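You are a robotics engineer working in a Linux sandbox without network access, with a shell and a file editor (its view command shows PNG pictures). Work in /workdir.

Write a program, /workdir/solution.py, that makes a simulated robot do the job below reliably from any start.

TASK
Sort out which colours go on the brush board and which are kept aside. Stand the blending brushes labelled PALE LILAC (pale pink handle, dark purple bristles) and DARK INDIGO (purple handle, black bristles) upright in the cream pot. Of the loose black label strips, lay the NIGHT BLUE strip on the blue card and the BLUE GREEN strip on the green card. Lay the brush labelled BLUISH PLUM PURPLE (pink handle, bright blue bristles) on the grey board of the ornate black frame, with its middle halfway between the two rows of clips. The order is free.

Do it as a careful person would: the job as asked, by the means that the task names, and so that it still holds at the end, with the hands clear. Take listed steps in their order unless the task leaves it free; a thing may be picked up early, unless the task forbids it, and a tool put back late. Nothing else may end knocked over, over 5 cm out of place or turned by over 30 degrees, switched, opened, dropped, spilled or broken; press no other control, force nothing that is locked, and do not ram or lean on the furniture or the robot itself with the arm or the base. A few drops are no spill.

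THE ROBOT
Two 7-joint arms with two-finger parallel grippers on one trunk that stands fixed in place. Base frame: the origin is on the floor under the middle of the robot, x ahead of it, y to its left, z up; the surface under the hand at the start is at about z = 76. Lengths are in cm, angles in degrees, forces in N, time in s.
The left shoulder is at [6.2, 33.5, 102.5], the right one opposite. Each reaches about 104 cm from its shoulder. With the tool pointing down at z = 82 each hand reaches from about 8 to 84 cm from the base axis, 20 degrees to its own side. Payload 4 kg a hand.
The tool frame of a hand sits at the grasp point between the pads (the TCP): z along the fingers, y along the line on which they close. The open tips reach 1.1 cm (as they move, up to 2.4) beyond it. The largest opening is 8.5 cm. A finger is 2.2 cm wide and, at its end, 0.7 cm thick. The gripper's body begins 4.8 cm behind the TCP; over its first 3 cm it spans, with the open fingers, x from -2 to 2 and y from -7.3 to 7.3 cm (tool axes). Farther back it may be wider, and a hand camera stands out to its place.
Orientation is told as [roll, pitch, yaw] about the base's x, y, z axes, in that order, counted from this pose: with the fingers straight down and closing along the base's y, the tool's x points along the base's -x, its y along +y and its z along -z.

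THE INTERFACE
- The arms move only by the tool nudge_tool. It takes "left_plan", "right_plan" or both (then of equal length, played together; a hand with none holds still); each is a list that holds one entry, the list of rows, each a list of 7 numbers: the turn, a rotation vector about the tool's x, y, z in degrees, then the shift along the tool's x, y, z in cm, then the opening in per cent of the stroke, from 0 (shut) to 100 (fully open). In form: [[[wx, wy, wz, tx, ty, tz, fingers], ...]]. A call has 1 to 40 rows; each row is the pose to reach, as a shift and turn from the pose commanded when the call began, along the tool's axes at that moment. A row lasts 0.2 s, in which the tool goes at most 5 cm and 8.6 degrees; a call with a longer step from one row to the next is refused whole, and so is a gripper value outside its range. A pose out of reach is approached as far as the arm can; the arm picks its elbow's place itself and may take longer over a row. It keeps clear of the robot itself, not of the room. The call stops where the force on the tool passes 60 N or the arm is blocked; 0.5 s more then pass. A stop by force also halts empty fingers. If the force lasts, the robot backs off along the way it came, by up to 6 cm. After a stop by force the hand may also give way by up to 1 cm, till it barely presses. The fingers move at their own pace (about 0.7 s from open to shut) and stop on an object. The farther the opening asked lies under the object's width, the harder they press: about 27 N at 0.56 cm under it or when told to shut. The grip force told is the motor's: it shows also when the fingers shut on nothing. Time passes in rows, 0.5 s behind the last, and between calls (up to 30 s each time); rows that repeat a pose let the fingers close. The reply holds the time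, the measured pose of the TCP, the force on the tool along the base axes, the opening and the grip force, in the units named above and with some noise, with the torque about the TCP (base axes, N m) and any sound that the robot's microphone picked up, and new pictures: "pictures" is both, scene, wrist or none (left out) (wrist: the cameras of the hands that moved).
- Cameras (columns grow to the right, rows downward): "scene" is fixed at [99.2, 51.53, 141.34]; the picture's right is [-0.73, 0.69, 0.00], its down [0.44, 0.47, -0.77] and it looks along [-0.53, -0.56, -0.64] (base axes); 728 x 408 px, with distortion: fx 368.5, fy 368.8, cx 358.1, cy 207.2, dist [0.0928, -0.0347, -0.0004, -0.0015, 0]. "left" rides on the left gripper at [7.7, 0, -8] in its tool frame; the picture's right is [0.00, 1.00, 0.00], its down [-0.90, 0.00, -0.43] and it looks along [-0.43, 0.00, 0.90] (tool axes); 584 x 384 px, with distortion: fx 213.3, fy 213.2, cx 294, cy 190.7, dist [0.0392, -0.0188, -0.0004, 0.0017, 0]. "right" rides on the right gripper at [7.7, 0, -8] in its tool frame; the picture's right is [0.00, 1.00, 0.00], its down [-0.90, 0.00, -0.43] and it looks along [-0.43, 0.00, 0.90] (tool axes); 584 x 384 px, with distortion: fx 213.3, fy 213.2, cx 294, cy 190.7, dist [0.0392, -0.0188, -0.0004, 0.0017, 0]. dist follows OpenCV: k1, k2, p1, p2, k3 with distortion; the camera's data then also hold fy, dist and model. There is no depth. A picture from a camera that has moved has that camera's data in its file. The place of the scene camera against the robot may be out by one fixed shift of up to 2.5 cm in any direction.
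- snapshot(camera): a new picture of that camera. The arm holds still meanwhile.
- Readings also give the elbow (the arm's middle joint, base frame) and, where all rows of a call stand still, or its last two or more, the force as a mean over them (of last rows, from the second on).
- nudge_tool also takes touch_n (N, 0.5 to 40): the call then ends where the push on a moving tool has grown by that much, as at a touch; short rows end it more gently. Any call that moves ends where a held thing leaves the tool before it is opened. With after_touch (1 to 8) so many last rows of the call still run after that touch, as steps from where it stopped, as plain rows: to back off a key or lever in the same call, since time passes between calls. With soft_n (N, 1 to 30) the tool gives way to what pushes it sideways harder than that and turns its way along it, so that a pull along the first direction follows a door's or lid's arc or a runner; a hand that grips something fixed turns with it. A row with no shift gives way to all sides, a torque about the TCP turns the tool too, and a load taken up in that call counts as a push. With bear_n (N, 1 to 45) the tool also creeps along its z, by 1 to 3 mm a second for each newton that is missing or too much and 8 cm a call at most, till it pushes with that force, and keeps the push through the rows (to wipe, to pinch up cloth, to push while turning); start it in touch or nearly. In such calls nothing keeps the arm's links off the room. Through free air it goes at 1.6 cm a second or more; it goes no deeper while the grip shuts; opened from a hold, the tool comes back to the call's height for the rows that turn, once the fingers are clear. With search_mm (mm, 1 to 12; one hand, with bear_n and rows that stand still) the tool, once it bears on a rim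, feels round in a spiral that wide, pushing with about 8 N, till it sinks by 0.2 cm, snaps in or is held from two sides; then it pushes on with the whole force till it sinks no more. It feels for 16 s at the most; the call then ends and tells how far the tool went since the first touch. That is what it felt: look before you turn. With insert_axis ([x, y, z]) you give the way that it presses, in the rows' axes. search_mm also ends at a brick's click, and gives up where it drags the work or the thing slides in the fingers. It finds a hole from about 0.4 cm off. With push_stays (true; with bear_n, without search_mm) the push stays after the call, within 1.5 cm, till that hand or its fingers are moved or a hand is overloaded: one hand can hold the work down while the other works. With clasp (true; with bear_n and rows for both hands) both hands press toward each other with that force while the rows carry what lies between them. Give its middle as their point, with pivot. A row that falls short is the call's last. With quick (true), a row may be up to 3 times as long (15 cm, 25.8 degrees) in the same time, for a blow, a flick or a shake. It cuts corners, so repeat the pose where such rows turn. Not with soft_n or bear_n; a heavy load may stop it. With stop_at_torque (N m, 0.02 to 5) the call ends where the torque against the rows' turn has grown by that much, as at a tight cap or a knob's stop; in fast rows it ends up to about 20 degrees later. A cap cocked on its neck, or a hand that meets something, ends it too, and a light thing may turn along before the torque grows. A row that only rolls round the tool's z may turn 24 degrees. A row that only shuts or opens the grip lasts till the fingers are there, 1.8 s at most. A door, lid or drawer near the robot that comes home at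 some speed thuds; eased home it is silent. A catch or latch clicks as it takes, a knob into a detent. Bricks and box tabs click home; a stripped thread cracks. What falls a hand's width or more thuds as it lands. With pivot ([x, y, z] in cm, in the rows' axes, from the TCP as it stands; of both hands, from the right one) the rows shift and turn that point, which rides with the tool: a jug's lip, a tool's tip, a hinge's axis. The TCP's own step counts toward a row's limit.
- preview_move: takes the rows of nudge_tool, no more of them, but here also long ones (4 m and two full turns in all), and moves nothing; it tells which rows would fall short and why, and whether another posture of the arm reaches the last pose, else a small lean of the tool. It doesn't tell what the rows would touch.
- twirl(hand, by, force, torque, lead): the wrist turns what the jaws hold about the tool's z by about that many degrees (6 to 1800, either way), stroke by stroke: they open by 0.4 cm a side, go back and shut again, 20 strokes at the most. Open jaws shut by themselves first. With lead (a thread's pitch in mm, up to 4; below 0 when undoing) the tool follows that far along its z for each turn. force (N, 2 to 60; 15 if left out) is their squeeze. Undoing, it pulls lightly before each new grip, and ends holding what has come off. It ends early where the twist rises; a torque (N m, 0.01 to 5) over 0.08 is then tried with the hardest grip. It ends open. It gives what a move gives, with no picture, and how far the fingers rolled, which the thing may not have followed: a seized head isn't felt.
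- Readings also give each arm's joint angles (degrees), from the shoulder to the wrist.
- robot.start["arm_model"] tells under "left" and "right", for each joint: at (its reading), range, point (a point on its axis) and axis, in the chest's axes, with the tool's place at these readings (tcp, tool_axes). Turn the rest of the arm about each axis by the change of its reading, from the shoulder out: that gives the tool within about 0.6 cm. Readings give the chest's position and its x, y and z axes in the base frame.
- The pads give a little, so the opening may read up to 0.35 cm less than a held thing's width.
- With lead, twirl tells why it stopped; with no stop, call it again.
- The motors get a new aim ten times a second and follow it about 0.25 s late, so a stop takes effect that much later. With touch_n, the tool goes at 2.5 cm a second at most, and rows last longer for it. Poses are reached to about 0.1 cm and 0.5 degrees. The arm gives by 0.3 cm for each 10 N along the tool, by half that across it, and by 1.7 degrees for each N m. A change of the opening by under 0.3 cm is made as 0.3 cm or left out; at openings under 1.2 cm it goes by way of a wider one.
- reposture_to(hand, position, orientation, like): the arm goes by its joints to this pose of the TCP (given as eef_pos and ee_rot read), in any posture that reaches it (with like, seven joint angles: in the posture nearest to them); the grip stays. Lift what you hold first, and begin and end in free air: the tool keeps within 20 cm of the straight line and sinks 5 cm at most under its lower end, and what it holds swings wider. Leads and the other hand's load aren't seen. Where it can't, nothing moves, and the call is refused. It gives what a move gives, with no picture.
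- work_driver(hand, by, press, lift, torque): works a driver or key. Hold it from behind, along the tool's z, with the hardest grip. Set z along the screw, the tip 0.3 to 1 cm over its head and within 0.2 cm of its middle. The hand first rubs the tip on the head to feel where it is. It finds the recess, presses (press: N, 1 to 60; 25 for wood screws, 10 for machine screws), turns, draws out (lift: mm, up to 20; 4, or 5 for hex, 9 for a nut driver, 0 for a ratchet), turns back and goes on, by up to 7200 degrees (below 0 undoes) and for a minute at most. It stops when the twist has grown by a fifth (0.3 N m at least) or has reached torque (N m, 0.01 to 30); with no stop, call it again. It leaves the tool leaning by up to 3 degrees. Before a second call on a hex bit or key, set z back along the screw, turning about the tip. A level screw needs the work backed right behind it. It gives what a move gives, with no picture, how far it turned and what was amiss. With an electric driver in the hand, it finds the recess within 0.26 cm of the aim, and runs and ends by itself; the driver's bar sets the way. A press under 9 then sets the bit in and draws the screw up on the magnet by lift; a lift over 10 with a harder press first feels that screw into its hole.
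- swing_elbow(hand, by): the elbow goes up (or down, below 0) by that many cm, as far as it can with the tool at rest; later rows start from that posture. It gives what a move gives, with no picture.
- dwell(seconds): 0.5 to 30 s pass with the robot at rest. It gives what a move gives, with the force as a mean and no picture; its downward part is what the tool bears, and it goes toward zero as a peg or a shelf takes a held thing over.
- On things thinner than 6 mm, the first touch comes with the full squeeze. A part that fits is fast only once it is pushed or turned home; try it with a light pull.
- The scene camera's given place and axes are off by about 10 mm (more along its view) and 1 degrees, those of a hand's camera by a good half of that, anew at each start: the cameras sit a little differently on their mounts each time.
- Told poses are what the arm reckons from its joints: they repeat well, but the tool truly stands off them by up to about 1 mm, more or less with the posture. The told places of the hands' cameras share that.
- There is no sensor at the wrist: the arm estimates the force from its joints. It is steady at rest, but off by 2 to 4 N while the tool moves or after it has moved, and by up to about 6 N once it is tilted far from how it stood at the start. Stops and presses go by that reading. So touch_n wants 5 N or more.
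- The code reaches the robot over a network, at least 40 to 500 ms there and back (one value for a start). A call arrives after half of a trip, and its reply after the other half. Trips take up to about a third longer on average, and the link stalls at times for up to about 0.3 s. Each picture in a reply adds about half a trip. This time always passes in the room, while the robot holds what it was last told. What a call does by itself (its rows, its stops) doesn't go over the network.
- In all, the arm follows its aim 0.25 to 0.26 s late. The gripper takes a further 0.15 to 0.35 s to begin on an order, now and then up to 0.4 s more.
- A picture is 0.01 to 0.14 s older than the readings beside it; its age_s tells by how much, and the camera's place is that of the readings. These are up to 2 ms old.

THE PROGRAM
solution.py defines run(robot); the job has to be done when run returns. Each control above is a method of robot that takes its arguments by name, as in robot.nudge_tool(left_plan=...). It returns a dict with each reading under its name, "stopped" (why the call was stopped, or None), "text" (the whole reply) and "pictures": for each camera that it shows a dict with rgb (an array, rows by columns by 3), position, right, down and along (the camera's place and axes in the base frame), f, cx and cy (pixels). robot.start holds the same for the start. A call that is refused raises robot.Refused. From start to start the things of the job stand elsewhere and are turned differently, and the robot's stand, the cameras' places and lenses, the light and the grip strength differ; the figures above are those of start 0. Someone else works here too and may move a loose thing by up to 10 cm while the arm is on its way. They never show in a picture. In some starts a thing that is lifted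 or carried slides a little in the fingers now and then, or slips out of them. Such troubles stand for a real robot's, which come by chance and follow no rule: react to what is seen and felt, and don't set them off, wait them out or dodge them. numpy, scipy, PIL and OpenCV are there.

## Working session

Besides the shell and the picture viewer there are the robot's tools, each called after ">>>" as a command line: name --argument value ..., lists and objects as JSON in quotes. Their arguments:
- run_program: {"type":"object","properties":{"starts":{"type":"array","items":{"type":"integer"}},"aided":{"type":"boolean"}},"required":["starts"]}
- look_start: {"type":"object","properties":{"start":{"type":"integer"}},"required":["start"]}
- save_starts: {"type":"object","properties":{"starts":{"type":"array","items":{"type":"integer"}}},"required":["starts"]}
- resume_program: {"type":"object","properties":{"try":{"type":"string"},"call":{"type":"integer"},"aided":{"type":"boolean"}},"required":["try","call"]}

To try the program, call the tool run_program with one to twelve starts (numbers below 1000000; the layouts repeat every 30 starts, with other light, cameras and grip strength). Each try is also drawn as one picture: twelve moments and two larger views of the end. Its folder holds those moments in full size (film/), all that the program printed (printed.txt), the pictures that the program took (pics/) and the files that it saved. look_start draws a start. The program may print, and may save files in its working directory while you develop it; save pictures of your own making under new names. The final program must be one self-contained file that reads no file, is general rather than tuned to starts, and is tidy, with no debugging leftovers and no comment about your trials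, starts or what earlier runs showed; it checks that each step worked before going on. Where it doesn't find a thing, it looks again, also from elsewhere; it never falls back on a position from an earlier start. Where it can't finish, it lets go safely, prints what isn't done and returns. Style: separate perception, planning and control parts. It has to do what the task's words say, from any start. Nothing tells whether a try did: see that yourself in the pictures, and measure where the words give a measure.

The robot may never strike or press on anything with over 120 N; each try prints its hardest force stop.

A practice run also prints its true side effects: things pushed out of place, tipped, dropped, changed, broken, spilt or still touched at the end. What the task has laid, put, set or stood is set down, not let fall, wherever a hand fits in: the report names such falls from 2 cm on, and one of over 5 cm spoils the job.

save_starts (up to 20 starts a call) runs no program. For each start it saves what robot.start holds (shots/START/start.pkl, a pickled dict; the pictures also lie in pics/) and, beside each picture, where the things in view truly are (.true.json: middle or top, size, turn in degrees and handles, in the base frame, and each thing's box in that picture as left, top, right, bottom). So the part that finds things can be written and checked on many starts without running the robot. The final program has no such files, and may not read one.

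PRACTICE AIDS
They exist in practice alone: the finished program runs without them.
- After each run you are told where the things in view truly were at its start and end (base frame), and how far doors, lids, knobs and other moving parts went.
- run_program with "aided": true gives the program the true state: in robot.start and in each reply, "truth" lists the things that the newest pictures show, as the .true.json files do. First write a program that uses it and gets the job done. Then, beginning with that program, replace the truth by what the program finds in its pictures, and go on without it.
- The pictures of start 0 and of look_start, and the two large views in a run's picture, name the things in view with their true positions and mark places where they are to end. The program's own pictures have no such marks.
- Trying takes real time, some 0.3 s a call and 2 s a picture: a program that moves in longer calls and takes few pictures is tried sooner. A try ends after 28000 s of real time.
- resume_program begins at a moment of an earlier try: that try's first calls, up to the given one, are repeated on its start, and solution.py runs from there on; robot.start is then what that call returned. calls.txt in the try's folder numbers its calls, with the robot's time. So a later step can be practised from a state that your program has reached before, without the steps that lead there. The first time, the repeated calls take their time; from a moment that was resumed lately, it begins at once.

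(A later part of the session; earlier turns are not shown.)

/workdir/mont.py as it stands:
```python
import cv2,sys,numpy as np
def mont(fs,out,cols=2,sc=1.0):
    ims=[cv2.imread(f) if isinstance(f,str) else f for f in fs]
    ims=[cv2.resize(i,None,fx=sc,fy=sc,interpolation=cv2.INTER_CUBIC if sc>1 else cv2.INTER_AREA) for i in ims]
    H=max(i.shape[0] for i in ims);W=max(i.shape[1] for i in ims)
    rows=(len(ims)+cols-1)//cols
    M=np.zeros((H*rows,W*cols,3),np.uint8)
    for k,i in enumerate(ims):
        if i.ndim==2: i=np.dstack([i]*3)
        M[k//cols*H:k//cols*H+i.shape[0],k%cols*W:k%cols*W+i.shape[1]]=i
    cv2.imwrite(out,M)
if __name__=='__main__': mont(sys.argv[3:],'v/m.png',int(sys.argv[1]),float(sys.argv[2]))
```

```bash
cd /workdir && cat src/h_plan.py
```

```text
# ---------------------------------------------------------------- shapes and obstacles

LOW_THING_Z = TABLE_Z + 3.3
UNKNOWN_THING_Z = TABLE_Z + 6.5
FRAME_WIDTH = 11.0
CLEARANCE = 1.2
POT_BERTH = 11.0


def hand_points(opening):
    """Points all over the gripper, its camera and the wrist, in the tool frame."""
    points = []
    for back in np.r_[0.0:7.0:1.0, 7.0:30.0:2.5]:
        depth = np.interp(back, [0, 3.5, 4.5, 9, 12], [1.1, 1.1, 2.0, 2.0, 4.5])
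        width = min(opening / 2 + np.interp(back, [0, 2, 4.5, 7, 10], [0.7, 1.0, 1.6, 3.5, 6.0]), 7.3)
        points.append([depth, width / 3, 1.0] * grid(1, 3, 1.0, tip_reach(opening) - back))
    points += [CAMERA_ON_TOOL + [2.5, 1.5, 1.0] * grid(1, 3, 1.0, z) for z in (-3.5, 1.2)]
    return np.reshape(points, (-1, 3))


def brush_points():
    """Points all over a brush, in its own frame."""
    handle = [(x, side * np.interp(x, *HANDLE_OUTLINE), z)
              for x in np.linspace(FOOT[0], 3.5, 12) for side in (-1, 1) for z in (0.1, 0.9)]
    head = [(HEAD[0] + 1.85 * x, 1.3 * y, z)
            for x, y, _ in map(heading, range(0, 360, 45)) for z in (0.1, 1.1, 2.1)]
    return np.array(handle + head)


def strip_points(strip):
    """Points on a strip that arches between the fingertips, in its own frame."""
    along = np.linspace(-1.0, 1.0, 7)
    return np.array([(u * strip.size[0] / 2, y, 1.5 * (1 - u * u)) for u in along for y in (-0.8, 0.8)])


class Obstacles:
    """How high things may stand on the table, as far as the scene tells, but for the item in hand."""

    def __init__(self, scene, in_hand=None):
        self.cells, self.step = scene.cells, scene.STEP
        taken = ~scene.bare
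        if in_hand in scene.things:
            taken &= scene.things[in_hand].depth_of(self.cells) < -1.0
        unknown = cv2.morphologyEx(np.uint8(taken), cv2.MORPH_OPEN, disc(1.7 / self.step))
        tops = np.where(unknown, UNKNOWN_THING_Z, TABLE_Z)
        others = [(item, thing) for item, thing in scene.things.items() if item not in (in_hand, *scene.standing)]
        others.sort(key=lambda entry: not isinstance(entry[0], Card))
        for item, thing in others + [(None, thing) for thing in scene.bystanders]:
            depth = thing.depth_of(self.cells)
            if isinstance(item, Card):
                tops[depth > -0.8] = TABLE_Z
            elif item is BOARD:
                tops[(depth > -FRAME_WIDTH) & (tops > TABLE_Z) | (depth > 0.0)] = LOW_THING_Z
            elif thing.size[0] == BRUSH_LENGTH:
                tops[depth > -1.2] = LOW_THING_Z
            taken |= depth > 0.0
        self.tops = ndimage.maximum_filter(tops, int(2.0 / self.step))
        patches, _ = ndimage.label(ndimage.distance_transform_edt(~taken) * self.step > 1.0)
        table = patches == 1 + np.argmax(np.bincount(patches.ravel(), minlength=2)[1:])
        self.room = ndimage.distance_transform_edt(np.pad(table, 1))[1:-1, 1:-1] * self.step
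        self.pot = scene.things.get(POT)
        self.standing = np.reshape([pose.to_base(brush_points()) for pose in scene.standing.values()], (-1, 3))

    def _under(self, values, points):
        cells = (np.asarray(points)[:, 1::-1] - self.cells[0, 0, 1::-1]) / self.step
        return ndimage.map_coordinates(values, cells.T, order=0, mode="nearest")

    def _from_pot_axis(self, points):
        return np.linalg.norm(points[:, :2] - self.pot.middle[:2], axis=1)

    def room_round(self, points):
        """How far the table is bare round all of these points."""
        return self._under(self.room, points).min()

    def lift_for(self, points, pot_margin):
        """How far the points have to rise to be in free air, passing the pot and its brushes by this margin."""
        floor = np.maximum(self._under(self.tops, points) + CLEARANCE, LOW_THING_Z)
        if self.pot:
            top, radius = (RIM_Z + 6.0, POT_RADIUS + 2.5) if len(self.standing) else (RIM_Z, POT_RADIUS)
            floor[self._from_pot_axis(points) < radius + pot_margin] = top + 2 * CLEARANCE
        return max(np.max(floor - points[:, 2]), 0.0)

    def are_above_things(self, points):
        return bool(np.all(points[:, 2] > self._under(self.tops, points)))

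    def gap_to_pot(self, points):
        if not self.pot:
            return np.inf
        return np.maximum(self._from_pot_axis(points) - POT_RADIUS, points[:, 2] - RIM_Z).min()

    def gap_to_standing(self, points):
        """How near the points pass the brushes in the pot when they come down from above."""
        gaps = points[:, None] - self.standing
        gaps[..., 2] = np.maximum(gaps[..., 2], 0.0)
        return np.linalg.norm(gaps, axis=2).min(initial=np.inf)


# ---------------------------------------------------------------- routes and looks

def plan_route(model, start, goal, body, obstacles):
    """Poses from start to goal, as the joints would go, lifted over what is in the way."""
    postures = [model.posture(pose) for pose in (start, goal)]
    if not all(postures):
        return None
    shift, angle = start.gap_to(goal)
    if shift < 12.0 and angle < 30.0 and abs(postures[0].joints[6] - postures[1].joints[6]) < 90.0:
        poses = [start.towards(goal, share) for share in np.linspace(0.0, 1.0, 2 + int(shift / 3.0))]
    else:
        fine = model.poses_at(np.linspace(postures[0].joints, postures[1].joints, 150))
        effort = np.cumsum([0.0] + [np.max(np.divide(a.gap_to(b), (3.0, 6.5))) for a, b in zip(fine, fine[1:])])
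        marks = np.searchsorted(effort, np.linspace(0.0, effort[-1], 2 + int(effort[-1]))[1:-1])
        poses = [start, *(fine[mark] for mark in marks), goal]
        if start.R[:, 2] @ goal.R[:, 2] > 0.9:
            steady = map(Pose.pointed, poses, np.linspace(start.R[:, 2], goal.R[:, 2], len(poses)))
            poses = [better if model.posture(better) else pose for pose, better in zip(poses, steady)]
    heights = np.linspace(start.p[2], goal.p[2], len(poses))
    poses = [model.lifted(pose, z - pose.p[2]) for pose, z in zip(poses, heights)]
    lifts = np.array([obstacles.lift_for(pose.to_base(body), min(shift + 1.0, POT_BERTH)) for pose in poses])
    floors = ndimage.maximum_filter1d(np.where(lifts > 0.0, heights + lifts, 0.0), 5, mode="nearest")
    floors = np.minimum(np.maximum.accumulate(floors), np.maximum.accumulate(floors[::-1])[::-1])
    route = [model.lifted(pose, max(floor - pose.p[2], 0.0)) for pose, floor in zip(poses, floors)]
    return route[int(floors[0] <= start.p[2]):] + [goal]


def plan_look(model, joints, outline, distance, body, obstacles, tried, lowest_angle):
    """A pose from which the camera sees the outline, as near and as squarely as can be, away from those tried.

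    Angles in the picture count from the fingers' direction towards the fingertips.
    """
    for reach in distance * np.array([1.0, 1.15, 1.35, 1.6, 2.0]):
        options = []
        for facing, pitch, aim in itertools.product(range(0, 360, 20), range(-20, 50, 10), (-5, 4, 13)):
            spot = CAMERA_ON_TOOL + reach * turn([0, 1, 0], -aim)[:, 2]
            pose = pose_with(spot, outline.mean(axis=0), tool_axes(facing, pitch))
            rays = pose.to_local(outline) - CAMERA_ON_TOOL
            angles = np.degrees(np.arctan2(-rays[:, 0], rays[:, 2]))
            if angles.min() < -13.0 or angles.max() > lowest_angle or obstacles.lift_for(pose.to_base(body), 3.5) > 0:
                continue
            if posture := model.posture(pose):
                way = np.abs(posture.joints - joints).max()
                repeats = sum(np.linalg.norm(pose.to_base(CAMERA_ON_TOOL) - camera) < 0.25 * reach for camera in tried)
                options.append((min(posture.ease, 15.0) - 0.8 * abs(pitch - aim) - 0.08 * way - 25.0 * repeats, pose))
        if options:
            return max(options, key=lambda option: option[0])[1]
    return None


def survey_poses(model):
    """Views over an arm's half of the table, turned against each other so that they calibrate its camera."""
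    side = model.outward
    views = [((40, 22), 42, 195, 18), ((56, 12), 30, -90, 5), ((62, 18), 36, 0, 22), ((54, 12), 30, 70, 20)]
    return [pose_with(CAMERA_ON_TOOL, (x, side * y, TABLE_Z + height), tool_axes(side * facing, pitch))
            for (x, y), height, facing, pitch in views]


def search_spots(near):
    """Spots all over the table, the nearest first."""
    spots = [np.array([x, y, TABLE_Z]) for x in (32.0, 54.0, 76.0) for y in (-39.0, -13.0, 13.0, 39.0)]
    return sorted(spots, key=lambda spot: ground_distance(spot, near))


# ---------------------------------------------------------------- grips and places

GOOD_MERIT = 20.0
HOVER = 5.0
CARRY = 4.0
POT_ENTRY = RIM_Z - POT_FLOOR_Z + 2.5
POT_RETREAT = 5.0
STRIP_SQUEEZE = 0.4
STANDING_TILT = 55.0
STANDING_LEAN = 4.5


@dataclass(eq=False)
class Grip:
    """A way to hold a thing."""

    tool: Pose  # in the thing's frame
    points: np.ndarray  # of the thing, in the tool's frame
    width: float  # of the thing between the pads
    opening: float  # with which the fingers come and go
    needs_room: bool = False  # whether the fingers too, not only the gripper's body, must be well clear of all else
    cost: float = 0.0

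    def hand(self):
        return hand_points(self.opening)

    def bulk(self):
        return self.hand if self.needs_room else self.hand[self.hand[:, 2] < tip_reach(self.opening) - 6.9]

    def body(self):
        return np.vstack([self.hand, self.points])


@dataclass(eq=False)
class Place:
    """A pose in which a thing may be put down."""

    pose: Pose
    cost: float = 0.0
    in_pot: bool = False


@dataclass(eq=False)
class Transfer:
    side: str
    grip: Grip
    place: Place
    merit: float


def tool_on_brush(along, tilt, reverse):
    """Across the brush with the fingertips just off the table, tilted towards the foot.

    The camera is on the side of the head or, in reverse, on that of the foot.
    """
    axes = tool_axes(0.0, -tilt) @ turn(UP, 180.0 * reverse)
    height = 0.1 + FINGER_WIDTH / 2 * abs(np.sin(np.radians(tilt)))
    return pose_with(tip_reach(1.0) * UP, [along, 0.0, height], axes)


def laying_grips():
    """By the neck, where the fingers fit in between brushes that lie side by side."""
    grips = []
    for tilt, reverse in [*itertools.product((0, -7, 7, -14, 14, -21), (False, True)), (-45, False), (30, True)]:
        tool = tool_on_brush(NECK[0] - max(0.1 + 0.025 * tilt, 0.0), tilt, reverse)
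        grips.append(Grip(tool, tool.to_local(brush_points()), 0.75, 1.8, cost=0.4 * abs(tilt) + 8.0 * reverse))
    return grips


def standing_grips():
    """By the head and from beyond it, so that the hand stays outside the pot."""
    tool = tool_on_brush(HEAD[0] - 0.8, STANDING_TILT, reverse=True)
    return [Grip(tool, tool.to_local(brush_points()), 2.5, 4.0, needs_room=True)]


def strip_grips(strip):
    """By its two ends: it arches a little and springs flat again, where a pinch would crease it."""
    width, opening = strip.size[0] - STRIP_SQUEEZE, min(strip.size[0] + 0.9, FULL_OPENING)
    tools = [pose_with(tip_reach(width) * UP, (TABLE_Z - STRIP_Z) * UP, tool_axes(facing)) for facing in (90.0, -90.0)]
    return [Grip(tool, tool.to_local(strip_points(strip)), width, opening) for tool in tools]


def rolled(pose, degrees):
    """The pose of a lying thing rolled about its length, and lifted by what that lowers its side."""
    return Pose(pose.p + 1.3 * abs(np.sin(np.radians(degrees))) * UP, pose.R @ turn([1, 0, 0], degrees))


def card_places(card):
    """Near the card's middle, rolled a little where the reach wants it."""
    return [Place(rolled(card.adjusted(along, 0.0, degrees).pose.at_height(STRIP_Z), roll),
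                  4.0 * abs(along) + 4.0 * abs(np.sin(np.radians(degrees))) + 1.5 * abs(roll))
            for roll in (0, -9, 9) for along in (0.0, -2.0, 2.0) for degrees in range(0, 360, 30)]


def lane_places(lane):
    """Along the rows of clips, rolled a little where the reach wants it."""
    return [Place(rolled(lane.adjusted(degrees=degrees).pose, roll), 0.8 * abs(roll))
            for degrees in (0, 180) for roll in range(-24, 25, 4)]


def pot_places(pot):
    """All but upright, with the bristles outward: their weight keeps the neck against the rim."""
    return [Place(standing_pose(pot, towards, STANDING_LEAN), in_pot=True) for towards in range(0, 360, 10)]


def approach_to(place, grip):
    """The tool's pose above a place; over the pot, with the brush's foot well inside the rim."""
    tool = place.pose @ grip.tool
    if place.in_pot:
        return tool.raised(POT_ENTRY).shifted(-1.8 * heading(bearing(place.pose.R[:, 2])))
    return tool.raised(CARRY)


def resting_places(thing, bound_for, obstacles):
    """Places where the thing could lie on bare table, the least out of its way first."""
    places = []
    for middle in obstacles.cells[::16, ::16][obstacles.room[::16, ::16] > 2.5]:
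        way = ground_distance(middle, thing.middle) + 0.5 * ground_distance(middle, bound_for)
        for degrees in range(-150, 181, 30):
            pose = Pose(at_height(middle, STRIP_Z if is_strip(thing) else TABLE_Z),
                        turn(UP, thing.direction + degrees))
            room = obstacles.room_round(pose.to_base(grid(thing.size[0] / 2, 0.0, 1.5)[0]))
            if room > 2.5:
                places.append(Place(pose, 0.25 * way + 0.01 * abs(degrees) - min(room, 5.0)))
    return sorted(places, key=lambda place: place.cost)


@functools.lru_cache(maxsize=4096)
def rate_place(model, grip, place, obstacles):
    """How well the arm gets a thing to this place, or from it; minus infinity if it can't."""
    tool = place.pose @ grip.tool
    if place.in_pot:
        poses = tool, approach_to(place, grip), tool.raised(POT_ENTRY + 6.0), tool.backed(POT_RETREAT)
        gap = obstacles.gap_to_standing(tool.to_base(grip.body))
    elif obstacles.are_above_things(tool.to_base(grip.bulk)):
        poses, hand = (tool.raised(-1.0), tool.raised(HOVER)), tool.to_base(grip.hand)
        gap = obstacles.gap_to_pot(hand)
        gap = min(gap, obstacles.gap_to_standing(hand)) if gap < 9.0 else gap
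    else:
        return -np.inf
    return min(model.ease(*poses), 20.0) + 8.0 * min(gap - 2.0, 0.0) - place.cost if gap > 0.4 else -np.inf


def plan_place(model, start, grip, places, obstacles):
    """The best of the places for a thing that is held at `start`, with its merit."""
    best, origin = (-np.inf, None), model.posture(start)
    for place in places:
        merit = rate_place(model, grip, place, obstacles)
        if merit > best[0] and origin and (posture := model.posture(place.pose @ grip.tool)):
            merit -= 0.04 * np.abs(posture.joints - origin.joints).max()
        if merit > best[0]:
            best = merit, place
    return best


def plan_transfer(models, lying, grips, places, obstacles):
    """The best arm, grip and place for moving a thing from the pose `lying`, or None."""
    transfers = []
    for (side, model), grip in itertools.product(models.items(), grips):
        picking = rate_place(model, grip, Place(lying), obstacles)
        if np.isfinite(picking):
            placing, place = plan_place(model, lying @ grip.tool, grip, places, obstacles)
            if place:
                transfers.append(Transfer(side, grip, place, picking + placing - grip.cost))
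    return max(transfers, key=lambda transfer: transfer.merit, default=None)


def plan_staging(models, thing, first_grips, grips, places, obstacles):
    """A place on bare table to which the thing can be moved, and from which it can go on to one of the places."""
    options = []
    for stage in resting_places(thing, places[0].pose.p, obstacles):
        if onward := plan_transfer(models, stage.pose, grips, places, obstacles):
            if there := plan_transfer(models, thing.pose, first_grips, [stage], obstacles):
                options.append((there.merit + 1.5 * onward.merit + 3.0 * (there.side == onward.side), stage))
        if len(options) >= 40:
            break
    return max(options, key=lambda option: option[0])[1] if options else None
```

```bash
cd /workdir && cat src/m_control.py src/p_job.py
```

```text
# ======================================================================
# Control
# ======================================================================

TRAVEL_Z = 99.0
TOUCH_N = 5.5


class Trouble(Exception):
    """A step did not go as planned."""


class OutOfReach(Trouble):
    """The arm does not get to a pose after all; its model leaves that pose out from now on."""


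class Hand:
    """One arm with its gripper and camera. `aim` is the pose last commanded."""

    ROW_TURN = 8.0
    CALL_TURN = 160.0

    def __init__(self, robot, readings, side):
        self.robot, self.readings, self.side = robot, readings, side
        self.model = ArmModel(robot.start, side)
        self.mount = Pose(np.zeros(3), np.eye(3))
        self.aim, self.opening = self.pose, min(self.width, FULL_OPENING)
        self.load = None
        self.rest = Pose(np.array([30.0, 66.0 * self.model.outward, 108.0]),
                         tool_axes(-60.0 * self.model.outward))

    @property
    def pose(self):
        rotation = Rotation.from_euler("xyz", self.readings[self.side + "_ee_rot"], degrees=True)
        return Pose(np.array(self.readings[self.side + "_eef_pos"], float), rotation.as_matrix() @ TOOL_DOWN)

    @property
    def width(self):
        return float(self.readings[self.side + "_gripper_width"])

    @property
    def joints(self):
        return np.array(self.readings[self.side + "_joint angles"], float)

    @property
    def body(self):
        return self.load.body if self.load else np.vstack([hand_points(FULL_OPENING), hand_points(self.opening)])

    def look(self):
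        picture = self.robot.snapshot(camera=self.side)["pictures"][self.side]
        return View(picture, self.pose, self.width, self.mount, self.load and self.load.points)

    def _nudge(self, poses, **options):
        try:
            reply = self.robot.nudge_tool(**self._plan(poses), **options)
        except self.robot.Refused as refusal:
            raise Trouble(f"the {self.side} arm refused a move: {refusal}") from refusal
        self.readings.update(reply)
        return reply

    def _plan(self, poses):
        """Rows for these poses; turns run on past half a turn rather than jump back."""
        stroke = float(np.clip(100.0 * self.opening / FULL_OPENING, 0.0, 100.0))
        rows, turned = [], np.zeros(3)
        for pose in poses:
            shortest = self.aim.turn_to(pose)
            turned = shortest - 360.0 * unit(shortest) if np.linalg.norm(shortest - turned) > 180.0 else shortest
            rows.append([*turned.tolist(), *self.aim.to_local(pose.p).tolist(), stroke])
        return {self.side + "_plan": [rows]}

    def preview(self, *waypoints):
        rows = [waypoints[k] for k in np.unique(np.linspace(0, len(waypoints) - 1, 40).round().astype(int))]
        try:
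            return self.robot.preview_move(**self._plan(rows))["text"]
        except self.robot.Refused:
            return "would fall short"

    def can_follow(self, *waypoints):
        return "fall short" not in self.preview(*waypoints)

    def _follow(self, waypoints, pace, settle, **options):
        """Go through the waypoints at `pace` cm a row; returns why it stopped, or None."""
        rows = []
        for first, last in zip([self.aim, *waypoints], waypoints):
            shift, angle = first.gap_to(last)
            count = int(np.ceil(max(shift / pace, angle / self.ROW_TURN, 1.0)))
            rows += [first.towards(last, k / count) for k in range(1, count + 1)]
        rows += rows[-1:] * settle
        while rows:
            batch = list(itertools.takewhile(lambda row: self.aim.gap_to(row)[1] < self.CALL_TURN, rows[:40]))
            rows = rows[len(batch):]
            reply = self._nudge(batch, **options)
            if reply["stopped"]:
                self.aim = self.pose
                return reply["stopped"]
            if "out of reach" in reply["text"]:
                self.aim = self.pose
                raise Trouble(f"the {self.side} arm fell short")
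            self.aim = batch[-1]
        return None

    def move(self, *waypoints, pace=3.5, settle=0):
        stopped = self._follow(waypoints, pace, settle)
        if stopped:
            raise Trouble(stopped)

    def move_exactly(self, *waypoints, pace=3.5):
        """Move through free air, and make up for what the readings say is still missing."""
        self.move(*waypoints, pace=pace, settle=1)
        for _ in range(2):
            shift, angle = self.pose.gap_to(waypoints[-1])
            if shift < 0.12 and angle < 0.7:
                return
            self.aim = self.pose
            self.move(waypoints[-1], pace=1.0, settle=1)
        if self.pose.gap_to(waypoints[-1])[0] > 0.4:
            raise Trouble(f"the {self.side} hand does not get to its place")

    def feel(self, goal, pace=0.15, force=TOUCH_N):
        """Creep towards the goal till the tool touches something; tells whether it did."""
        stopped = self._follow([goal], pace, 0, touch_n=force)
        if stopped and "as was asked" not in stopped:
            raise Trouble(stopped)
        return bool(stopped)

    def set_opening(self, opening, rise=0.0):
        rows = 3 + int(abs(opening - self.width) / 2.5)
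        self.opening = opening
        self.move(self.aim.raised(rise), settle=rows)

    def reposture(self, pose):
        """Go to the pose by the joints; tells whether the arm found a way."""
        posture = self.model.posture(pose)
        if posture is None:
            return False
        with warnings.catch_warnings():
            warnings.simplefilter("ignore")
            angles = Rotation.from_matrix(pose.R @ TOOL_DOWN).as_euler("xyz", degrees=True)
        try:
            reply = self.robot.reposture_to(hand=self.side, position=pose.p.tolist(),
                                            orientation=angles.tolist(), like=posture.joints.tolist())
        except self.robot.Refused:
            return False
        self.readings.update(reply)
        self.aim = self.pose if reply["stopped"] else pose
        if reply["stopped"]:
            raise Trouble(reply["stopped"])
        return True

    def travel(self, goal, obstacles, then=()):
        """Go to the goal through free air, in a posture from which the poses `then` can follow."""
        route = plan_route(self.model, self.aim, goal, self.body, obstacles)
        verdict = self.preview(*route, *then) if route and self.joints[5] > 0.0 else "would fall short"
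        if "fall short" in verdict and "no clear posture" not in verdict:
            self.rise_to(TRAVEL_Z)
            if self.reposture(self.model.lifted(goal, max(TRAVEL_Z - goal.to_base(self.body)[:, 2].min(), 0.0))):
                route, verdict = [goal], self.preview(goal, *then)
        if "fall short" in verdict:
            self.model.barred.append(goal)
            raise OutOfReach(f"the {self.side} arm does not reach a pose")
        self.move_exactly(*route, pace=3.5 if self.load else 4.8)

    def rise_to(self, z):
        """Bring the lowest part of the hand, or of its load, up to z at least."""
        missing = z - self.aim.to_base(self.body)[:, 2].min()
        if missing > 0.0:
            straight = self.aim.raised(missing)
            self.move(straight if self.can_follow(straight) else self.model.swung_up(self.aim, missing))

    def park(self, obstacles):
        if self.aim.gap_to(self.rest)[0] > 1.0:
            self.model.barred = [pose for pose in self.model.barred if pose is not self.rest]
            self.travel(self.rest, obstacles)

    def pause(self):
        self.readings.update(self.robot.dwell(seconds=1.0))

    def is_gripping(self):
        return self.width > 0.25 and self.readings[self.side + "_finger_force"] > 5.0

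    def close_on_brush(self, tool):
        self.move_exactly(tool.raised(2.8))
        if self.feel(tool, pace=0.4):
            self.move(self.aim.raised(0.1))
        self.set_opening(0.0)

    def close_on_strip(self, tool, width):
        """Draw the fingertips over the table, against the strip's two ends."""
        touching = tool.at_height(TABLE_Z + tip_reach(self.width))
        self.move_exactly(touching.raised(2.5))
        if not self.feel(touching.raised(0.5), pace=0.5):
            self.feel(touching.raised(-0.5), pace=0.1)
        self.set_opening(width, rise=tip_reach(width + STRIP_SQUEEZE) - tip_reach(self.width) - 0.13)
        if self.width > width + 0.12:
            self.set_opening(width - 0.31, rise=0.1)

    def lay_brush(self, tool):
        if not self.feel(tool.raised(0.6), pace=0.5):
            self.feel(tool.raised(-0.6))
        self.set_opening(self.width + 1.5, rise=0.05)
        self.load = None
        self.move(self.aim.raised(HOVER), pace=1.0)

    def lay_strip(self, tool):
        self.move_exactly(tool.raised(1.5))
        self.feel(tool.raised(0.2), pace=0.3)
        self.set_opening(FULL_OPENING)
        self.load = None
        self.move(self.aim.raised(HOVER), pace=1.5)

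    def lower_into_pot(self, tool):
        """Lower the brush, bring it to the rim and set it down; tells whether it got to the floor."""
        if not self.feel(self.aim.at_height(tool.p[2] + 0.8), pace=0.5):
            self.move_exactly(tool.raised(0.8), pace=0.4)
            self.feel(tool.raised(-0.8), pace=0.1)
        return self.aim.p[2] < tool.p[2] + 2.5

    def leave_standing(self):
        """Ease the grip before opening: a sudden release may kick the brush's foot away."""
        self.move(self.aim.raised(0.08))
        self.set_opening(self.width + 0.12)
        self.set_opening(self.load.opening)
        self.load = None
        self.move(self.aim.backed(POT_RETREAT), pace=0.8)

    def let_go_below(self):
        """Lower the load on to whatever is under it and let it go there."""
        self.feel(self.aim.raised(TABLE_Z - self.aim.to_base(self.body)[:, 2].min()), pace=0.5)
        self.set_opening(min(self.width + 1.5, FULL_OPENING))
        self.load = None
        self.rise_to(TRAVEL_Z)
# ======================================================================
# The job
# ======================================================================

STEPS = {
    Brush("BLUISH PLUM PURPLE", PINK, BRIGHT_BLUE): BOARD,
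    Strip("NIGHT BLUE"): Card("blue card", CARD_BLUE),
    Strip("BLUE GREEN"): Card("green card", CARD_GREEN),
    Brush("DARK INDIGO", PURPLE, BLACK): POT,
    Brush("PALE LILAC", PINK, DARK_PURPLE): POT,
}
ROUNDS = 3
ATTEMPTS = 6
TRIES = 4
SEARCH_DISTANCE = 34.0


class Job:
    def __init__(self, robot):
        readings = dict(robot.start)
        self.hands = {side: Hand(robot, readings, side) for side in ("right", "left")}
        self.models = {side: hand.model for side, hand in self.hands.items()}
        self.hand = self.hands["right"]
        self.scene = Scene()
        self.done = set()
        self.fruitless = []  # camera places from which a thing was looked for in vain

    @property
    def obstacles(self):
        return Obstacles(self.scene)

    def use(self, side):
        """One hand works at a time; the other waits aside."""
        for hand in self.hands.values():
            if hand.side != side:
                hand.park(self.obstacles)
        self.hand = self.hands[side]

    def use_near(self, point):
        if not self.hand.load:
            self.use(min(self.models, key=lambda side: ground_distance(self.models[side].shoulder, point)
                         - 18.0 * (side == self.hand.side)))

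    # ------------------------------------------------------------ looking

    def survey(self):
        """Look over the table with each hand, and calibrate its camera from those views."""
        views = []
        for side, hand in self.hands.items():
            self.use(side)
            own = [hand.look()]
            for pose in survey_poses(hand.model):
                with contextlib.suppress(Trouble):
                    hand.travel(pose, self.obstacles)
                    own.append(hand.look())
            hand.mount = fit_mount(own)
            for view in own:
                view.camera = view.told @ hand.mount
            views += own
        self.scene.note_survey({*STEPS, *STEPS.values()}, views)

    def look_at(self, outline, distance):
        hand, obstacles = self.hand, self.obstacles
        lowest_angle = 20.0 if hand.is_gripping() else 31.0
        for _ in range(TRIES):
            pose = plan_look(hand.model, hand.joints, outline, distance, hand.body, obstacles,
                             self.fruitless, lowest_angle)
            if pose is None:
                break
            with contextlib.suppress(OutOfReach):
                hand.travel(pose, obstacles)
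                if not hand.load and hand.opening < FULL_OPENING:
                    hand.set_opening(FULL_OPENING)
                view = hand.look()
                self.scene.note_view(view)
                return view
        raise Trouble(f"the {hand.side} camera does not get over a place")

    def sight(self, item):
        """Look at the item from right above, wherever it is by now; returns that view."""
        misses = 0
        for _ in range(2 * TRIES):
            if item not in self.scene.things or misses == 2:
                self.search(item)
                misses = 0
            expected = self.scene.things[item]
            view = self.look_at(expected.corners(0.5), item.look_distance)
            if thing := item.find(view, self.scene):
                self.scene.note(item, thing)
                if ground_distance(thing.middle, expected.middle) < 2.5:
                    self.fruitless.clear()
                    return view
            else:
                self.fruitless.append(view.camera.p)
                misses += 1
        raise Trouble(f"no clear view of {item.name}")

    def search(self, item):
        """Look round where the item was last seen, then all over the table."""
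        scene = self.scene
        last = scene.things.get(item)
        if isinstance(item, Strip):
            scene.things.pop(item, None)
            if self.read_strips(item):
                return
        for spot in [last.middle, *search_spots(last.middle)] if last else search_spots(self.hand.aim.p):
            with contextlib.suppress(Trouble):
                self.use_near(spot)
                view = self.look_at(spot + grid(8.0, 8.0, 8.0).reshape(-1, 3), SEARCH_DISTANCE)
                if isinstance(item, Strip):
                    scene.note_bystanders(view, find_strips(view))
                    if self.read_strips(item):
                        return
                elif thing := item.find(view, scene):
                    scene.note(item, thing)
                    return
                self.fruitless.append(view.camera.p)
        scene.unread = list(filter(is_strip, scene.bystanders))
        if not (isinstance(item, Strip) and self.read_strips(item)):
            raise Trouble(f"{item.name} is nowhere to be seen")

    def read_strips(self, wanted):
        """Read the unread strips from close by; tells whether the wanted one is known then."""
        unread = self.scene.unread
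        while unread:
            unread.sort(key=lambda strip: ground_distance(strip.middle, self.hand.aim.p))
            nearest = unread.pop(0)
            with contextlib.suppress(Trouble):
                self.use_near(nearest.middle)
                view = self.look_at(nearest.corners(0.4), READING_DISTANCE)
                self.scene.note_readings(view, [item for item in STEPS if isinstance(item, Strip)])
                self.fruitless.append(view.camera.p)
        self.scene.name_strips()
        if wanted in self.scene.things:
            self.fruitless.clear()
        return wanted in self.scene.things

    def sight_goal(self, goal):
        """Find a goal; with the pot, also the brushes that stand in it."""
        scene = self.scene
        if goal in scene.things:
            self.use_near(scene.things[goal].middle)
        view = self.sight(goal)
        if goal is POT and not self.hand.load:
            poses = {brush: find_standing_brush(view, scene.things[POT], brush.handle)
                     for brush in scene.handled if STEPS[brush] is POT}
            scene.standing = {brush: pose for brush, pose in poses.items() if pose}
        return view

    def is_in_place(self, item):
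        goal, things = STEPS[item], self.scene.things
        if goal is BOARD:
            self.use_near(things[item].middle)
            self.sight(item)
            off_middle = things[BOARD].lane.pose.to_local(things[item].middle)[1]
            return abs(off_middle) < 0.8 and things[BOARD].depth_of(things[item].corners()).min() > 0.0
        view = self.sight_goal(goal)
        if goal is POT:
            return item in self.scene.standing
        if strip := item.find(view, self.scene):
            self.scene.note(item, strip)
        else:
            self.sight(item)
        return things[goal].depth_of(things[item].corners()).min() > 0.2

    def holds(self, item):
        """A strip can't be felt in the grip, so it counts as held till it has been laid down."""
        return bool(self.hand.load) and (isinstance(item, Strip) or self.hand.is_gripping())

    # ------------------------------------------------------------ handling

    def places_for(self, item):
        goal = STEPS[item]
        thing = self.scene.things[goal]
        return pot_places(thing) if goal is POT else lane_places(thing.lane) if goal is BOARD else card_places(thing)

    def grips_for(self, item, standing=False):
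        if isinstance(item, Strip):
            return strip_grips(self.scene.things[item])
        return standing_grips() if standing else laying_grips()

    def plan(self, item, places, models):
        grips = self.grips_for(item, places[0].in_pot)
        return plan_transfer(models, self.scene.things[item].pose, grips, places, Obstacles(self.scene, item))

    def choose_hand(self, item, places):
        """Keep the working hand unless the other one does better."""
        plan = self.plan(item, places, {self.hand.side: self.hand.model})
        if not plan or plan.merit < GOOD_MERIT:
            plan = self.plan(item, places, self.models)
        if not plan:
            raise Trouble(f"no arm can take {item.name} where it has to go")
        self.use(plan.side)

    def reach_for(self, item, places):
        """Bring a hand over the item, ready for a grip that serves one of the places; returns that grip."""
        doubted = None
        for _ in range(TRIES):
            self.choose_hand(item, places)
            self.sight(item)
            hand, thing = self.hand, self.scene.things[item]
            if plan := self.plan(item, places, {hand.side: hand.model}):
                tool = thing.pose @ plan.grip.tool
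                hand.set_opening(plan.grip.opening)
                with contextlib.suppress(OutOfReach):
                    hand.travel(tool.raised(HOVER), self.obstacles, then=[tool])
                    if item.is_there(hand.look(), self.scene) or doubted and coincide(doubted, thing, 0.7):
                        return plan.grip
                    doubted = thing
        raise Trouble(f"the hand did not get over {item.name}")

    def pick_up(self, item, places):
        grip = self.reach_for(item, places)
        hand, tool = self.hand, self.scene.things[item].pose @ grip.tool
        self.scene.handled.add(item)
        if isinstance(item, Brush):
            hand.close_on_brush(tool)
        else:
            hand.close_on_strip(tool, grip.width)
        if abs(hand.width - grip.width) > 0.6:
            hand.set_opening(grip.opening)
            hand.move(tool.raised(HOVER), pace=1.0)
            raise Trouble(f"the fingers did not close on {item.name} as they should")
        hand.load = grip
        hand.move(tool.raised(CARRY), pace=0.8)
        if isinstance(item, Strip) and item.find(hand.look(), self.scene):
            hand.load = None
        if not self.holds(item):
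            raise Trouble(f"{item.name} did not come up with the hand")

    def carry_over(self, item, places):
        """Bring the held item over the best of the places; returns that place."""
        hand, obstacles = self.hand, Obstacles(self.scene, item)
        for _ in range(TRIES):
            _, place = plan_place(hand.model, hand.aim, hand.load, places, obstacles)
            if not place:
                break
            try:
                hand.travel(approach_to(place, hand.load), obstacles, then=[place.pose @ hand.load.tool])
            except OutOfReach:
                places = [other for other in places if other is not place]
                continue
            if not self.holds(item):
                raise Trouble(f"{item.name} slipped out on the way")
            return place
        raise Trouble(f"the {hand.side} arm does not reach a place for {item.name}")

    def lay(self, item, place):
        self.scene.note_moved(item, place.pose)
        tool = place.pose @ self.hand.load.tool
        if isinstance(item, Brush):
            self.hand.lay_brush(tool)
        else:
            self.hand.lay_strip(tool)

    def lay_on_card(self, strip, card):
        doubted = None
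        for _ in range(TRIES):
            place, known = self.carry_over(strip, self.places_for(strip)), self.scene.things[card]
            if card.is_there(self.hand.look(), self.scene) or doubted and coincide(doubted, known, 1.0):
                self.lay(strip, place)
                return
            doubted = known
            self.sight(card)
        raise Trouble(f"the {card.name} does not stay in place")

    def stand_in_pot(self, brush):
        hand, doubted = self.hand, None
        for _ in range(TRIES):
            place, pot = self.carry_over(brush, self.places_for(brush)), self.scene.things[POT]
            seen = find_pot(hand.look()) or doubted
            if seen and ground_distance(seen.middle, pot.middle) < 0.8:
                if hand.lower_into_pot(place.pose @ hand.load.tool):
                    self.scene.standing[brush] = place.pose
                    self.scene.note_moved(brush, place.pose)
                    hand.leave_standing()
                    return
                hand.rise_to(RIM_Z + 2.5)
            elif seen and seen is not doubted:
                self.scene.note(POT, seen)
                continue
            doubted = pot
            self.sight(POT)
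        raise Trouble(f"{brush.name} does not go down into the pot")

    def bring_nearer(self, item, places):
        """Lay the item on bare table, where it can be taken with the grip that its place needs."""
        stage = plan_staging(self.models, self.scene.things[item], self.grips_for(item),
                             self.grips_for(item, places[0].in_pot), places, Obstacles(self.scene, item))
        if not stage:
            raise Trouble(f"no bare spot from which {item.name} could go on")
        self.pick_up(item, [stage])
        self.lay(item, self.carry_over(item, [stage]))

    def carry_out(self, item):
        goal = STEPS[item]
        if item not in self.scene.things:
            self.search(item)
        self.sight_goal(goal)
        if item in self.scene.standing:
            return
        if item in self.scene.handled:
            self.use_near(self.scene.things[item].middle)
            self.sight(item)
        if not self.plan(item, self.places_for(item), self.models):
            self.bring_nearer(item, self.places_for(item))
        self.pick_up(item, self.places_for(item))
        if goal is POT:
            self.stand_in_pot(item)
        elif goal is BOARD:
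            self.lay(item, self.carry_over(item, self.places_for(item)))
        else:
            self.lay_on_card(item, goal)

    def free_hand(self, item):
        """After trouble: lay down what is still held, or note where it was lost."""
        hand = self.hand
        for _ in range(TRIES):
            if not hand.load:
                return
            hand.pause()
            self.scene.note_moved(item, hand.aim @ hand.load.tool.inverse())
            with contextlib.suppress(Trouble):
                if self.holds(item):
                    places = resting_places(self.scene.things[item], hand.aim.p, Obstacles(self.scene, item))
                    self.lay(item, self.carry_over(item, places[:400]))
                hand.load = None
        if hand.load:
            hand.let_go_below()

    # ------------------------------------------------------------ the whole job

    def attempt(self, item, action):
        """Run the action; after trouble, free the hand and give False."""
        try:
            return action(item)
        except Trouble as trouble:
            print(f"{item.name}: {trouble}")
            with contextlib.suppress(Trouble):
                self.free_hand(item)
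            return False

    def place_and_check(self, item):
        self.carry_out(item)
        return self.is_in_place(item)

    def work(self):
        self.survey()
        for _ in range(ROUNDS):
            for item in STEPS:
                if item not in self.done and any(self.attempt(item, self.place_and_check) for _ in range(ATTEMPTS)):
                    self.done.add(item)
            self.done = {item for item in reversed(STEPS)
                         if item in self.scene.handled and self.attempt(item, self.is_in_place)}
            if len(self.done) == len(STEPS):
                return

    def finish(self):
        for hand in sorted(self.hands.values(), key=lambda hand: hand is not self.hand):
            with contextlib.suppress(Trouble):
                hand.park(self.obstacles)
        for item, goal in STEPS.items():
            print(f"{'done' if item in self.done else 'NOT DONE'}: {item.name} to the {goal.name}")


def run(robot):
    job = Job(robot)
    try:
        job.work()
    except Trouble as trouble:
        print(f"stopped early: {trouble}")
    finally:
        job.finish()
```

```bash
cd /workdir && cat dev/ev_pot.py; echo ------; cat dev/util.py; echo ------; cat dev/mock.py; echo -----; cat dev/logwrap.py; echo ----; cat dev/ed.py; ls runs
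```

```text
exec(open('/workdir/dev/util.py').read())
ims=[]
BR=[i for i in STEPS if STEPS[i] is POT]
for run in sys.argv[1:]:
    last=None
    for i,(s,v,T) in snaps(run).items():
        P=[t for t in T if t['name']=='brush pot']
        if not P: continue
        p=at_height(P[0]['centre'],RIM_Z); d=v.camera.p-p
        if not(14<d[2]<28 and np.hypot(*d[:2])<9): continue
        B=[t for t in T if t['name']=='blending brush' and t['centre'][2]>81 and t['centre'][2]<85 and ground_distance(t['centre'],p)<5]
        key=(len(B),round(v.opening),s,round(p[0]))
        if key==last: continue
        last=key
        pot=find_pot(v)
        if not pot: print(run,i,'NO POT'); continue
        F=[find_standing_brush(v,pot,b.handle,b.bristles) for b in BR]
        print(run[-9:],i,'err',np.round(pot.middle-p,2)[:2],round(pot.score,2),'true',[t['centre'] for t in B],'found',[None if f is None else np.round(f.to_base([0,0,1.2]),1).tolist() for f in F])
        u,w=v.project(p).astype(int); im=np.pad(bgr(v.rgb),[(90,90),(90,90),(0,0)])[w:w+180,u:u+180].copy(); cv2.putText(im,str(i),(2,14),0,.5,(0,0,255)); ims.append(im)
mont(ims,'v/m.png',7,1.5)
------
import glob,pickle,time,sys
sys.path.insert(0,'/workdir')
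from mont import mont
for _f in sorted(glob.glob('/workdir/src/*.py')): exec(compile(open(_f).read(),_f,'exec'))
I=Pose(np.zeros(3),np.eye(3))
CAM=Pose(CAMERA_ON_TOOL,Rotation.from_matrix(np.column_stack([[0,1,0],[-.9026,0,-.4305],[-.4305,0,.9026]])).as_matrix())
def mkview(pic,w=8.5,mount=I):
    c=Pose(np.array(pic['position']),Rotation.from_matrix(np.column_stack([pic['right'],pic['down'],pic['along']])).as_matrix())
    return View(pic,c@CAM.inverse(),w,mount)
def bgr(rgb,k=210): return np.ascontiguousarray(np.clip(rgb[...,::-1]*k,0,255).astype(np.uint8))
def load(d):
    out=[]
    with open(d+'/log.pkl','rb') as f:
        while True:
            try: out.append(pickle.load(f))
            except Exception: return out
def views_of(run):
    """[(side, view, truth)] of a logged run, with fitted mounts (cached)."""
    import os
    L=load(run); rd=dict(L[0][2]); raw=[]
    for n,kw,r in L:
        if n not in('snapshot','preview_move'): rd.update(r)
        for s in('left','right'):
            if s in r.get('pictures',{}):
                rot=Rotation.from_euler("xyz",rd[s+"_ee_rot"],degrees=True).as_matrix()@TOOL_DOWN
                raw.append((s,r['pictures'][s],Pose(np.array(rd[s+'_eef_pos']),rot),rd[s+'_gripper_width'],r.get('truth',[])))
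    f=run+'/mounts.pkl'
    if os.path.exists(f): M={s:Pose(*m) for s,m in pickle.load(open(f,'rb')).items()}
    else:
        M={s:fit_mount([View(p,t,w,I) for k,p,t,w,_ in raw if k==s][1:6]) for s in('left','right')}
        pickle.dump({s:(m.p,m.R) for s,m in M.items()},open(f,'wb'))
    return [(s,View(p,t,w,M[s]),T) for s,p,t,w,T in raw],L[0][2].get('truth',[])
def snaps(run):
    """{call index: (side, view, truth)}"""
    V=views_of(run)[0]; L=load(run); idx=[i for i,(n,kw,r) in enumerate(L) for s in('left','right') if s in r.get('pictures',{})]
    return {i:v for i,v in zip(idx,V) if i}
------
"""Kinematic stand-in for the robot with a crude renderer: checks the job's logic offline."""
exec(open('/workdir/dev/util.py').read())
import json
cv2.setNumThreads(1)
def truth_of(n):
    th={}
    for c in ['scene','left','right']:
        for t in json.load(open(f'/workdir/shots/{n}/pics/000_{c}.true.json'))['things']: th[(t['name'],tuple(t.get('centre',t.get('top'))))]=t
    return list(th.values())
class Mock:
    class Refused(Exception): pass
    def __init__(s,n):
        s.start=pickle.load(open(f'/workdir/shots/{n}/start.pkl','rb')); s.rd=dict(s.start); s.t=0; s.notes=[]; s.snaps=0
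        s.m={k:ArmModel(s.start,k) for k in('left','right')}
        for m in s.m.values(): m.limits=m.limits+[-2.9,2.9]; m.STRETCH_RESERVE=.05; m.limits[5,0]=-5
        s.P={k:Hand(s,s.rd,k).pose for k in s.m}; s.held=None
        T=truth_of(n); g=lambda n:[t for t in T if t['name']==n]
        off=np.array([t for t in g('blending brush') if t['yaw']==9][0]['centre'])-[62.5,-2.9,77.2]
        cards=sorted(g('blank card'),key=lambda t:t['centre'][1])
        B=lambda x,y,a:Thing(np.array([x,y,76.])+off,a,(BRUSH_LENGTH,2.6),1); S=lambda x,y,a,L:Thing(np.array([x,y,STRIP_Z])+off,a,(L,.9),1)
        s.W={'PALE LILAC':B(62.5,-2.9,9),'DARK INDIGO':B(62.2,-17.9,4),'BLUISH PLUM PURPLE':B(62.6,-12.3,1),'b1':B(63.7,-6,-5),'b2':B(62.8,-9.4,-1),'b3':B(62.9,-15.3,5),'b4':B(64.4,-20.3,7),
          'NIGHT BLUE':S(65.8,-33.6,-106,6.55),'BLUE GREEN':S(61.2,-30.6,-63,7.45),'s1':S(49.2,-28.7,78,7.3),'s2':S(52.4,-30.2,97,7),'s3':S(55.2,-29.1,81,7),'s4':S(51,-15,104,7.5),
          'green card':Thing(np.array(cards[0]['centre']),cards[0]['yaw']+90,(14.8,10.5)),'blue card':Thing(np.array(cards[1]['centre']),cards[1]['yaw']+90,(14.8,10.5)),
          'cream pot':Thing(at_height(g('brush pot')[0]['centre'],86),0,(8.9,8.9)),
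          'grey board':Board(np.array([75,19,77.5])+off,0,(31,25),1,Thing(np.array([78,19,76.9])+off,90,(25,15))),
          'frame':Thing(np.array([76,19,77.])+off,0,(52,38)),'tray':Thing(np.array([54.5,-45,77.])+off,90,(11,7.5)),'printer':Thing(np.array([73,-51,77.])+off,0,(14,13))}
        s.stand={}
    def reply(s,txt=''):
        r={'stopped':None,'text':txt}
        for k,P in s.P.items():
            r[k+'_eef_pos']=P.p; r[k+'_ee_rot']=Rotation.from_matrix(P.R@TOOL_DOWN).as_euler('xyz',degrees=True)
            p=s.m[k].posture(P)
            if p: r[k+'_joint angles']=p.joints
            r[k+'_gripper_width']=s.rd[k+'_gripper_width']; r[k+'_finger_force']=20*(bool(s.held) and s.rd[k+'_gripper_width']<3)
        return r
    def rows(s,kw):
        k='left' if 'left_plan' in kw else 'right'; rows=kw[k+'_plan'][0]; assert 1<=len(rows)<=40
        return k,[s.P[k]@Pose(np.array(r[3:6]),Rotation.from_rotvec(r[:3],degrees=True).as_matrix()) for r in rows],rows[-1][6]*.085
    def ok(s,k,ps):
        return all(s.m[k].posture(p) for p in ps)
    def preview_move(s,**kw):
        k,ps,_=s.rows(kw); return {'text':'' if s.ok(k,ps) else 'fall short'}
    def nudge_tool(s,**kw):
        k,ps,w=s.rows(kw); s.t+=.2*len(ps)+.9
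        for a,b in zip([s.P[k]]+ps,ps): d,an=a.gap_to(b); assert d<=5 and an<=8.6,(d,an)
        if not s.ok(k,ps): s.notes.append('short'); return s.reply('out of reach')
        pot=s.W['cream pot']; body=hand_points(w)
        for p in ps:
            q=p.to_base(body); r=np.linalg.norm(q[:,:2]-pot.middle[:2],axis=1)
            if ((r>4.1)&(r<4.45)&(q[:,2]<86)).any(): s.notes.append('pot hit')
            if q[:,2].min()<75: s.notes.append('table hit')
        s.P[k]=ps[-1]; w0=s.rd[k+'_gripper_width']; tips=s.P[k].to_base([0,0,tip_reach(w)])
        if s.held and w>w0+.2:
            n,G=s.held; P=s.P[k]@G; s.held=None
            if P.R[2,0]>.7: s.stand[n]=P; del s.W[n]
            else: s.W[n]=replace(s.W[n],middle=at_height(P.p,s.W[n].middle[2]),direction=bearing(P.R[:,0]))
            s.notes.append(f'{k[0]}:{n[:4]}>{P.p[0]:.0f},{P.p[1]:.0f}/t{np.degrees(np.arccos(-s.P[k].R[2,2]*.99999)):.0f}'+(f'/az{bearing(P.R[:,0]):.0f}' if n in s.stand else ''))
        elif not s.held and w<w0 and tips[2]<77.5:
            for n,t in s.W.items():
                if t.size[1]<3 and t.depth_of(tips)>0: s.held=(n,s.P[k].inverse()@t.pose)
        s.rd[k+'_gripper_width']=max(w,2.5 if (s.P[k]@s.held[1]).to_local(tips)[0]>3.8 else .7) if s.held else w
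        return s.reply()
    def reposture_to(s,hand,position,orientation,like):
        s.notes.append('REPOSTURE'); s.t+=10
        s.P[hand]=Pose(np.array(position),Rotation.from_euler('xyz',orientation,degrees=True).as_matrix()@TOOL_DOWN); return s.reply()
    def snapshot(s,camera):
        c=s.P[camera]@CAM; s.t+=1; s.snaps+=1
        return {'pictures':{camera:dict(s.start['pictures'][camera],position=c.p,right=c.R[:,0],down=c.R[:,1],along=c.R[:,2])}}
def vis(v,n):
    t=R.W.get(n)
    if t is None or (R.held and R.held[0]==n): return None
    return t if v.sees(t.middle if n=='grey board' else t.corners(-1.3 if n=='cream pot' else 0)) else None
fit_mount=lambda v:I
find_handles=lambda v,f:[t for n in R.W if (t:=vis(v,n)) and t.size[1]==2.6]
find_strips=lambda v:[t for n in R.W if (t:=vis(v,n)) and t.size[1]==.9]
BN={i.bristles:i.name for i in STEPS if isinstance(i,Brush)}
find_brush=lambda v,f,h,b:vis(v,BN[b])
find_card=lambda v,c:vis(v,'blue card' if c is CARD_BLUE else 'green card')
find_pot=lambda v:R.W['cream pot'] if np.mean(v.sample(R.W['cream pot'].corners(-1.3)[None])[1])>.7 else None
Landmark.find=lambda s,v,sc:vis(v,s.name)
reads_as=lambda v,s,t:.7 if coincide(s,R.W[t],.5) else .2
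card_is_there=brush_is_there=lambda *a:True
strip_in_fingers=lambda v:bool(R.held)
find_standing_brush=lambda v,p,h:R.stand.get('PALE LILAC' if h is PINK else 'DARK INDIGO')
has_handle=lambda *a:False
def _nv(s,v):
    s.bare[:]=(s.cells[...,0]>21)&(s.cells[...,1]>-59)&(s.cells[...,0]<75)&((s.cells[...,1]<40)|(s.cells[...,0]<48))
    for n,t in R.W.items(): s.bare&=t.depth_of(s.cells)<0
Scene.note_view=_nv
def one(n):
    global R,print
    R=Mock(n%30); out=[]; t0=time.time()
    print=lambda s:out.append(s) if not s.startswith('done') else None
    run(R); del print
    return f'{n} t={R.t:.0f} snaps={R.snaps} cpu={time.time()-t0:.0f} '+' '.join(k for k,_ in itertools.groupby(R.notes))+' '+'; '.join(dict.fromkeys(out))
if __name__=='__main__':
    from multiprocessing import Pool
    for r in Pool(2).imap(one,map(int,sys.argv[1:])): print(r,flush=True)
-----


import pickle as _pk
class _Log:
    def __init__(s, robot):
        s._r = robot; s.start = robot.start; s.Refused = robot.Refused
        s._f = open('log.pkl', 'wb'); _pk.dump(('start', {}, robot.start), s._f)
    def __getattr__(s, name):
        def call(**kw):
            try: rep = getattr(s._r, name)(**kw)
            except s.Refused as e:
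                _pk.dump((name, kw, {'refused': str(e)}), s._f); raise
            _pk.dump((name, kw, rep), s._f); s._f.flush()
            return rep
        return call
_run = run
def run(robot):
    _run(_Log(robot))
----
def sub(path,old,new):
    s=open('/workdir/'+path).read(); assert s.count(old)==1,(path,s.count(old),old[:60]); open('/workdir/'+path,'w').write(s.replace(old,new))
def between(path,a,b,new):
    s=open('/workdir/'+path).read(); i=s.index(a); j=s.index(b,i+1) if b else len(s); open('/workdir/'+path,'w').write(s[:i]+new+s[j:])
003_start0
004_start0
005_start0
006_start0
007_start0
008_start0
009_start2
010_start1
010_start4
010_start5
011_start1
012_start3
012_start4
012_start6
012_start7
012_start9
013_start0
014_start11
014_start20
014_start25
014_start8
015_start20
015_start25
016_start25
017_start0
017_start25
```

```bash
cd /workdir && sed -i 's/,b.handle,b.bristles)/,b.handle)/' dev/ev_pot.py && OMP_NUM_THREADS=1 python3 dev/ev_pot.py runs/013_start0 runs/014_start{20,8,25} runs/016_start25
```

```text
13_start0 197 err [-0.07  0.01] 0.74 true [] found [None, None]
13_start0 214 err [-0.03  0.15] 0.58 true [[43.3, 17.3, 83.9]] found [None, None]
13_start0 248 err [-0.25  0.11] 0.6 true [[43.3, 17.3, 83.9]] found [[44.3, 16.3, 84.0], None]
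13_start0 261 err [0.01 0.1 ] 0.6 true [[40.9, 19.0, 83.1], [43.3, 17.3, 83.9]] found [None, [41.2, 21.4, 83.4]]
4_start20 180 err [-0.06  0.15] 0.72 true [] found [None, None]
4_start20 198 err [0.13 0.17] 0.56 true [[29.8, 12.9, 84.0]] found [None, None]
4_start20 237 err [0.09 0.1 ] 0.73 true [[29.8, 12.9, 84.0]] found [[31.0, 12.1, 84.0], None]
4_start20 250 err [0.15 0.15] 0.57 true [[26.3, 15.2, 82.9], [29.8, 12.9, 84.0]] found [None, [27.0, 16.7, 83.2]]
14_start8 235 err [0.06 0.09] 0.68 true [] found [None, None]
runs/014_start8 279 NO POT
4_start25 201 err [ 0.03 -0.08] 0.59 true [] found [None, None]
4_start25 214 err [-0.04  0.05] 0.58 true [[35.8, 5.5, 82.9]] found [None, None]
runs/014_start25 249 NO POT
4_start25 265 err [-0.15  0.14] 0.57 true [[35.8, 3.9, 83.1], [35.8, 5.6, 82.9]] found [None, [35.7, 1.8, 83.5]]
runs/014_start25 299 NO POT
6_start25 84 err [-0.   -0.07] 0.72 true [[36.8, 7.1, 82.7]] found [[36.8, 7.8, 83.0], None]
6_start25 166 err [-0.11 -0.  ] 0.62 true [[37.6, 3.6, 83.0], [35.7, 7.8, 82.8]] found [[36.8, 8.0, 83.1], [37.4, 2.1, 83.3]]
```

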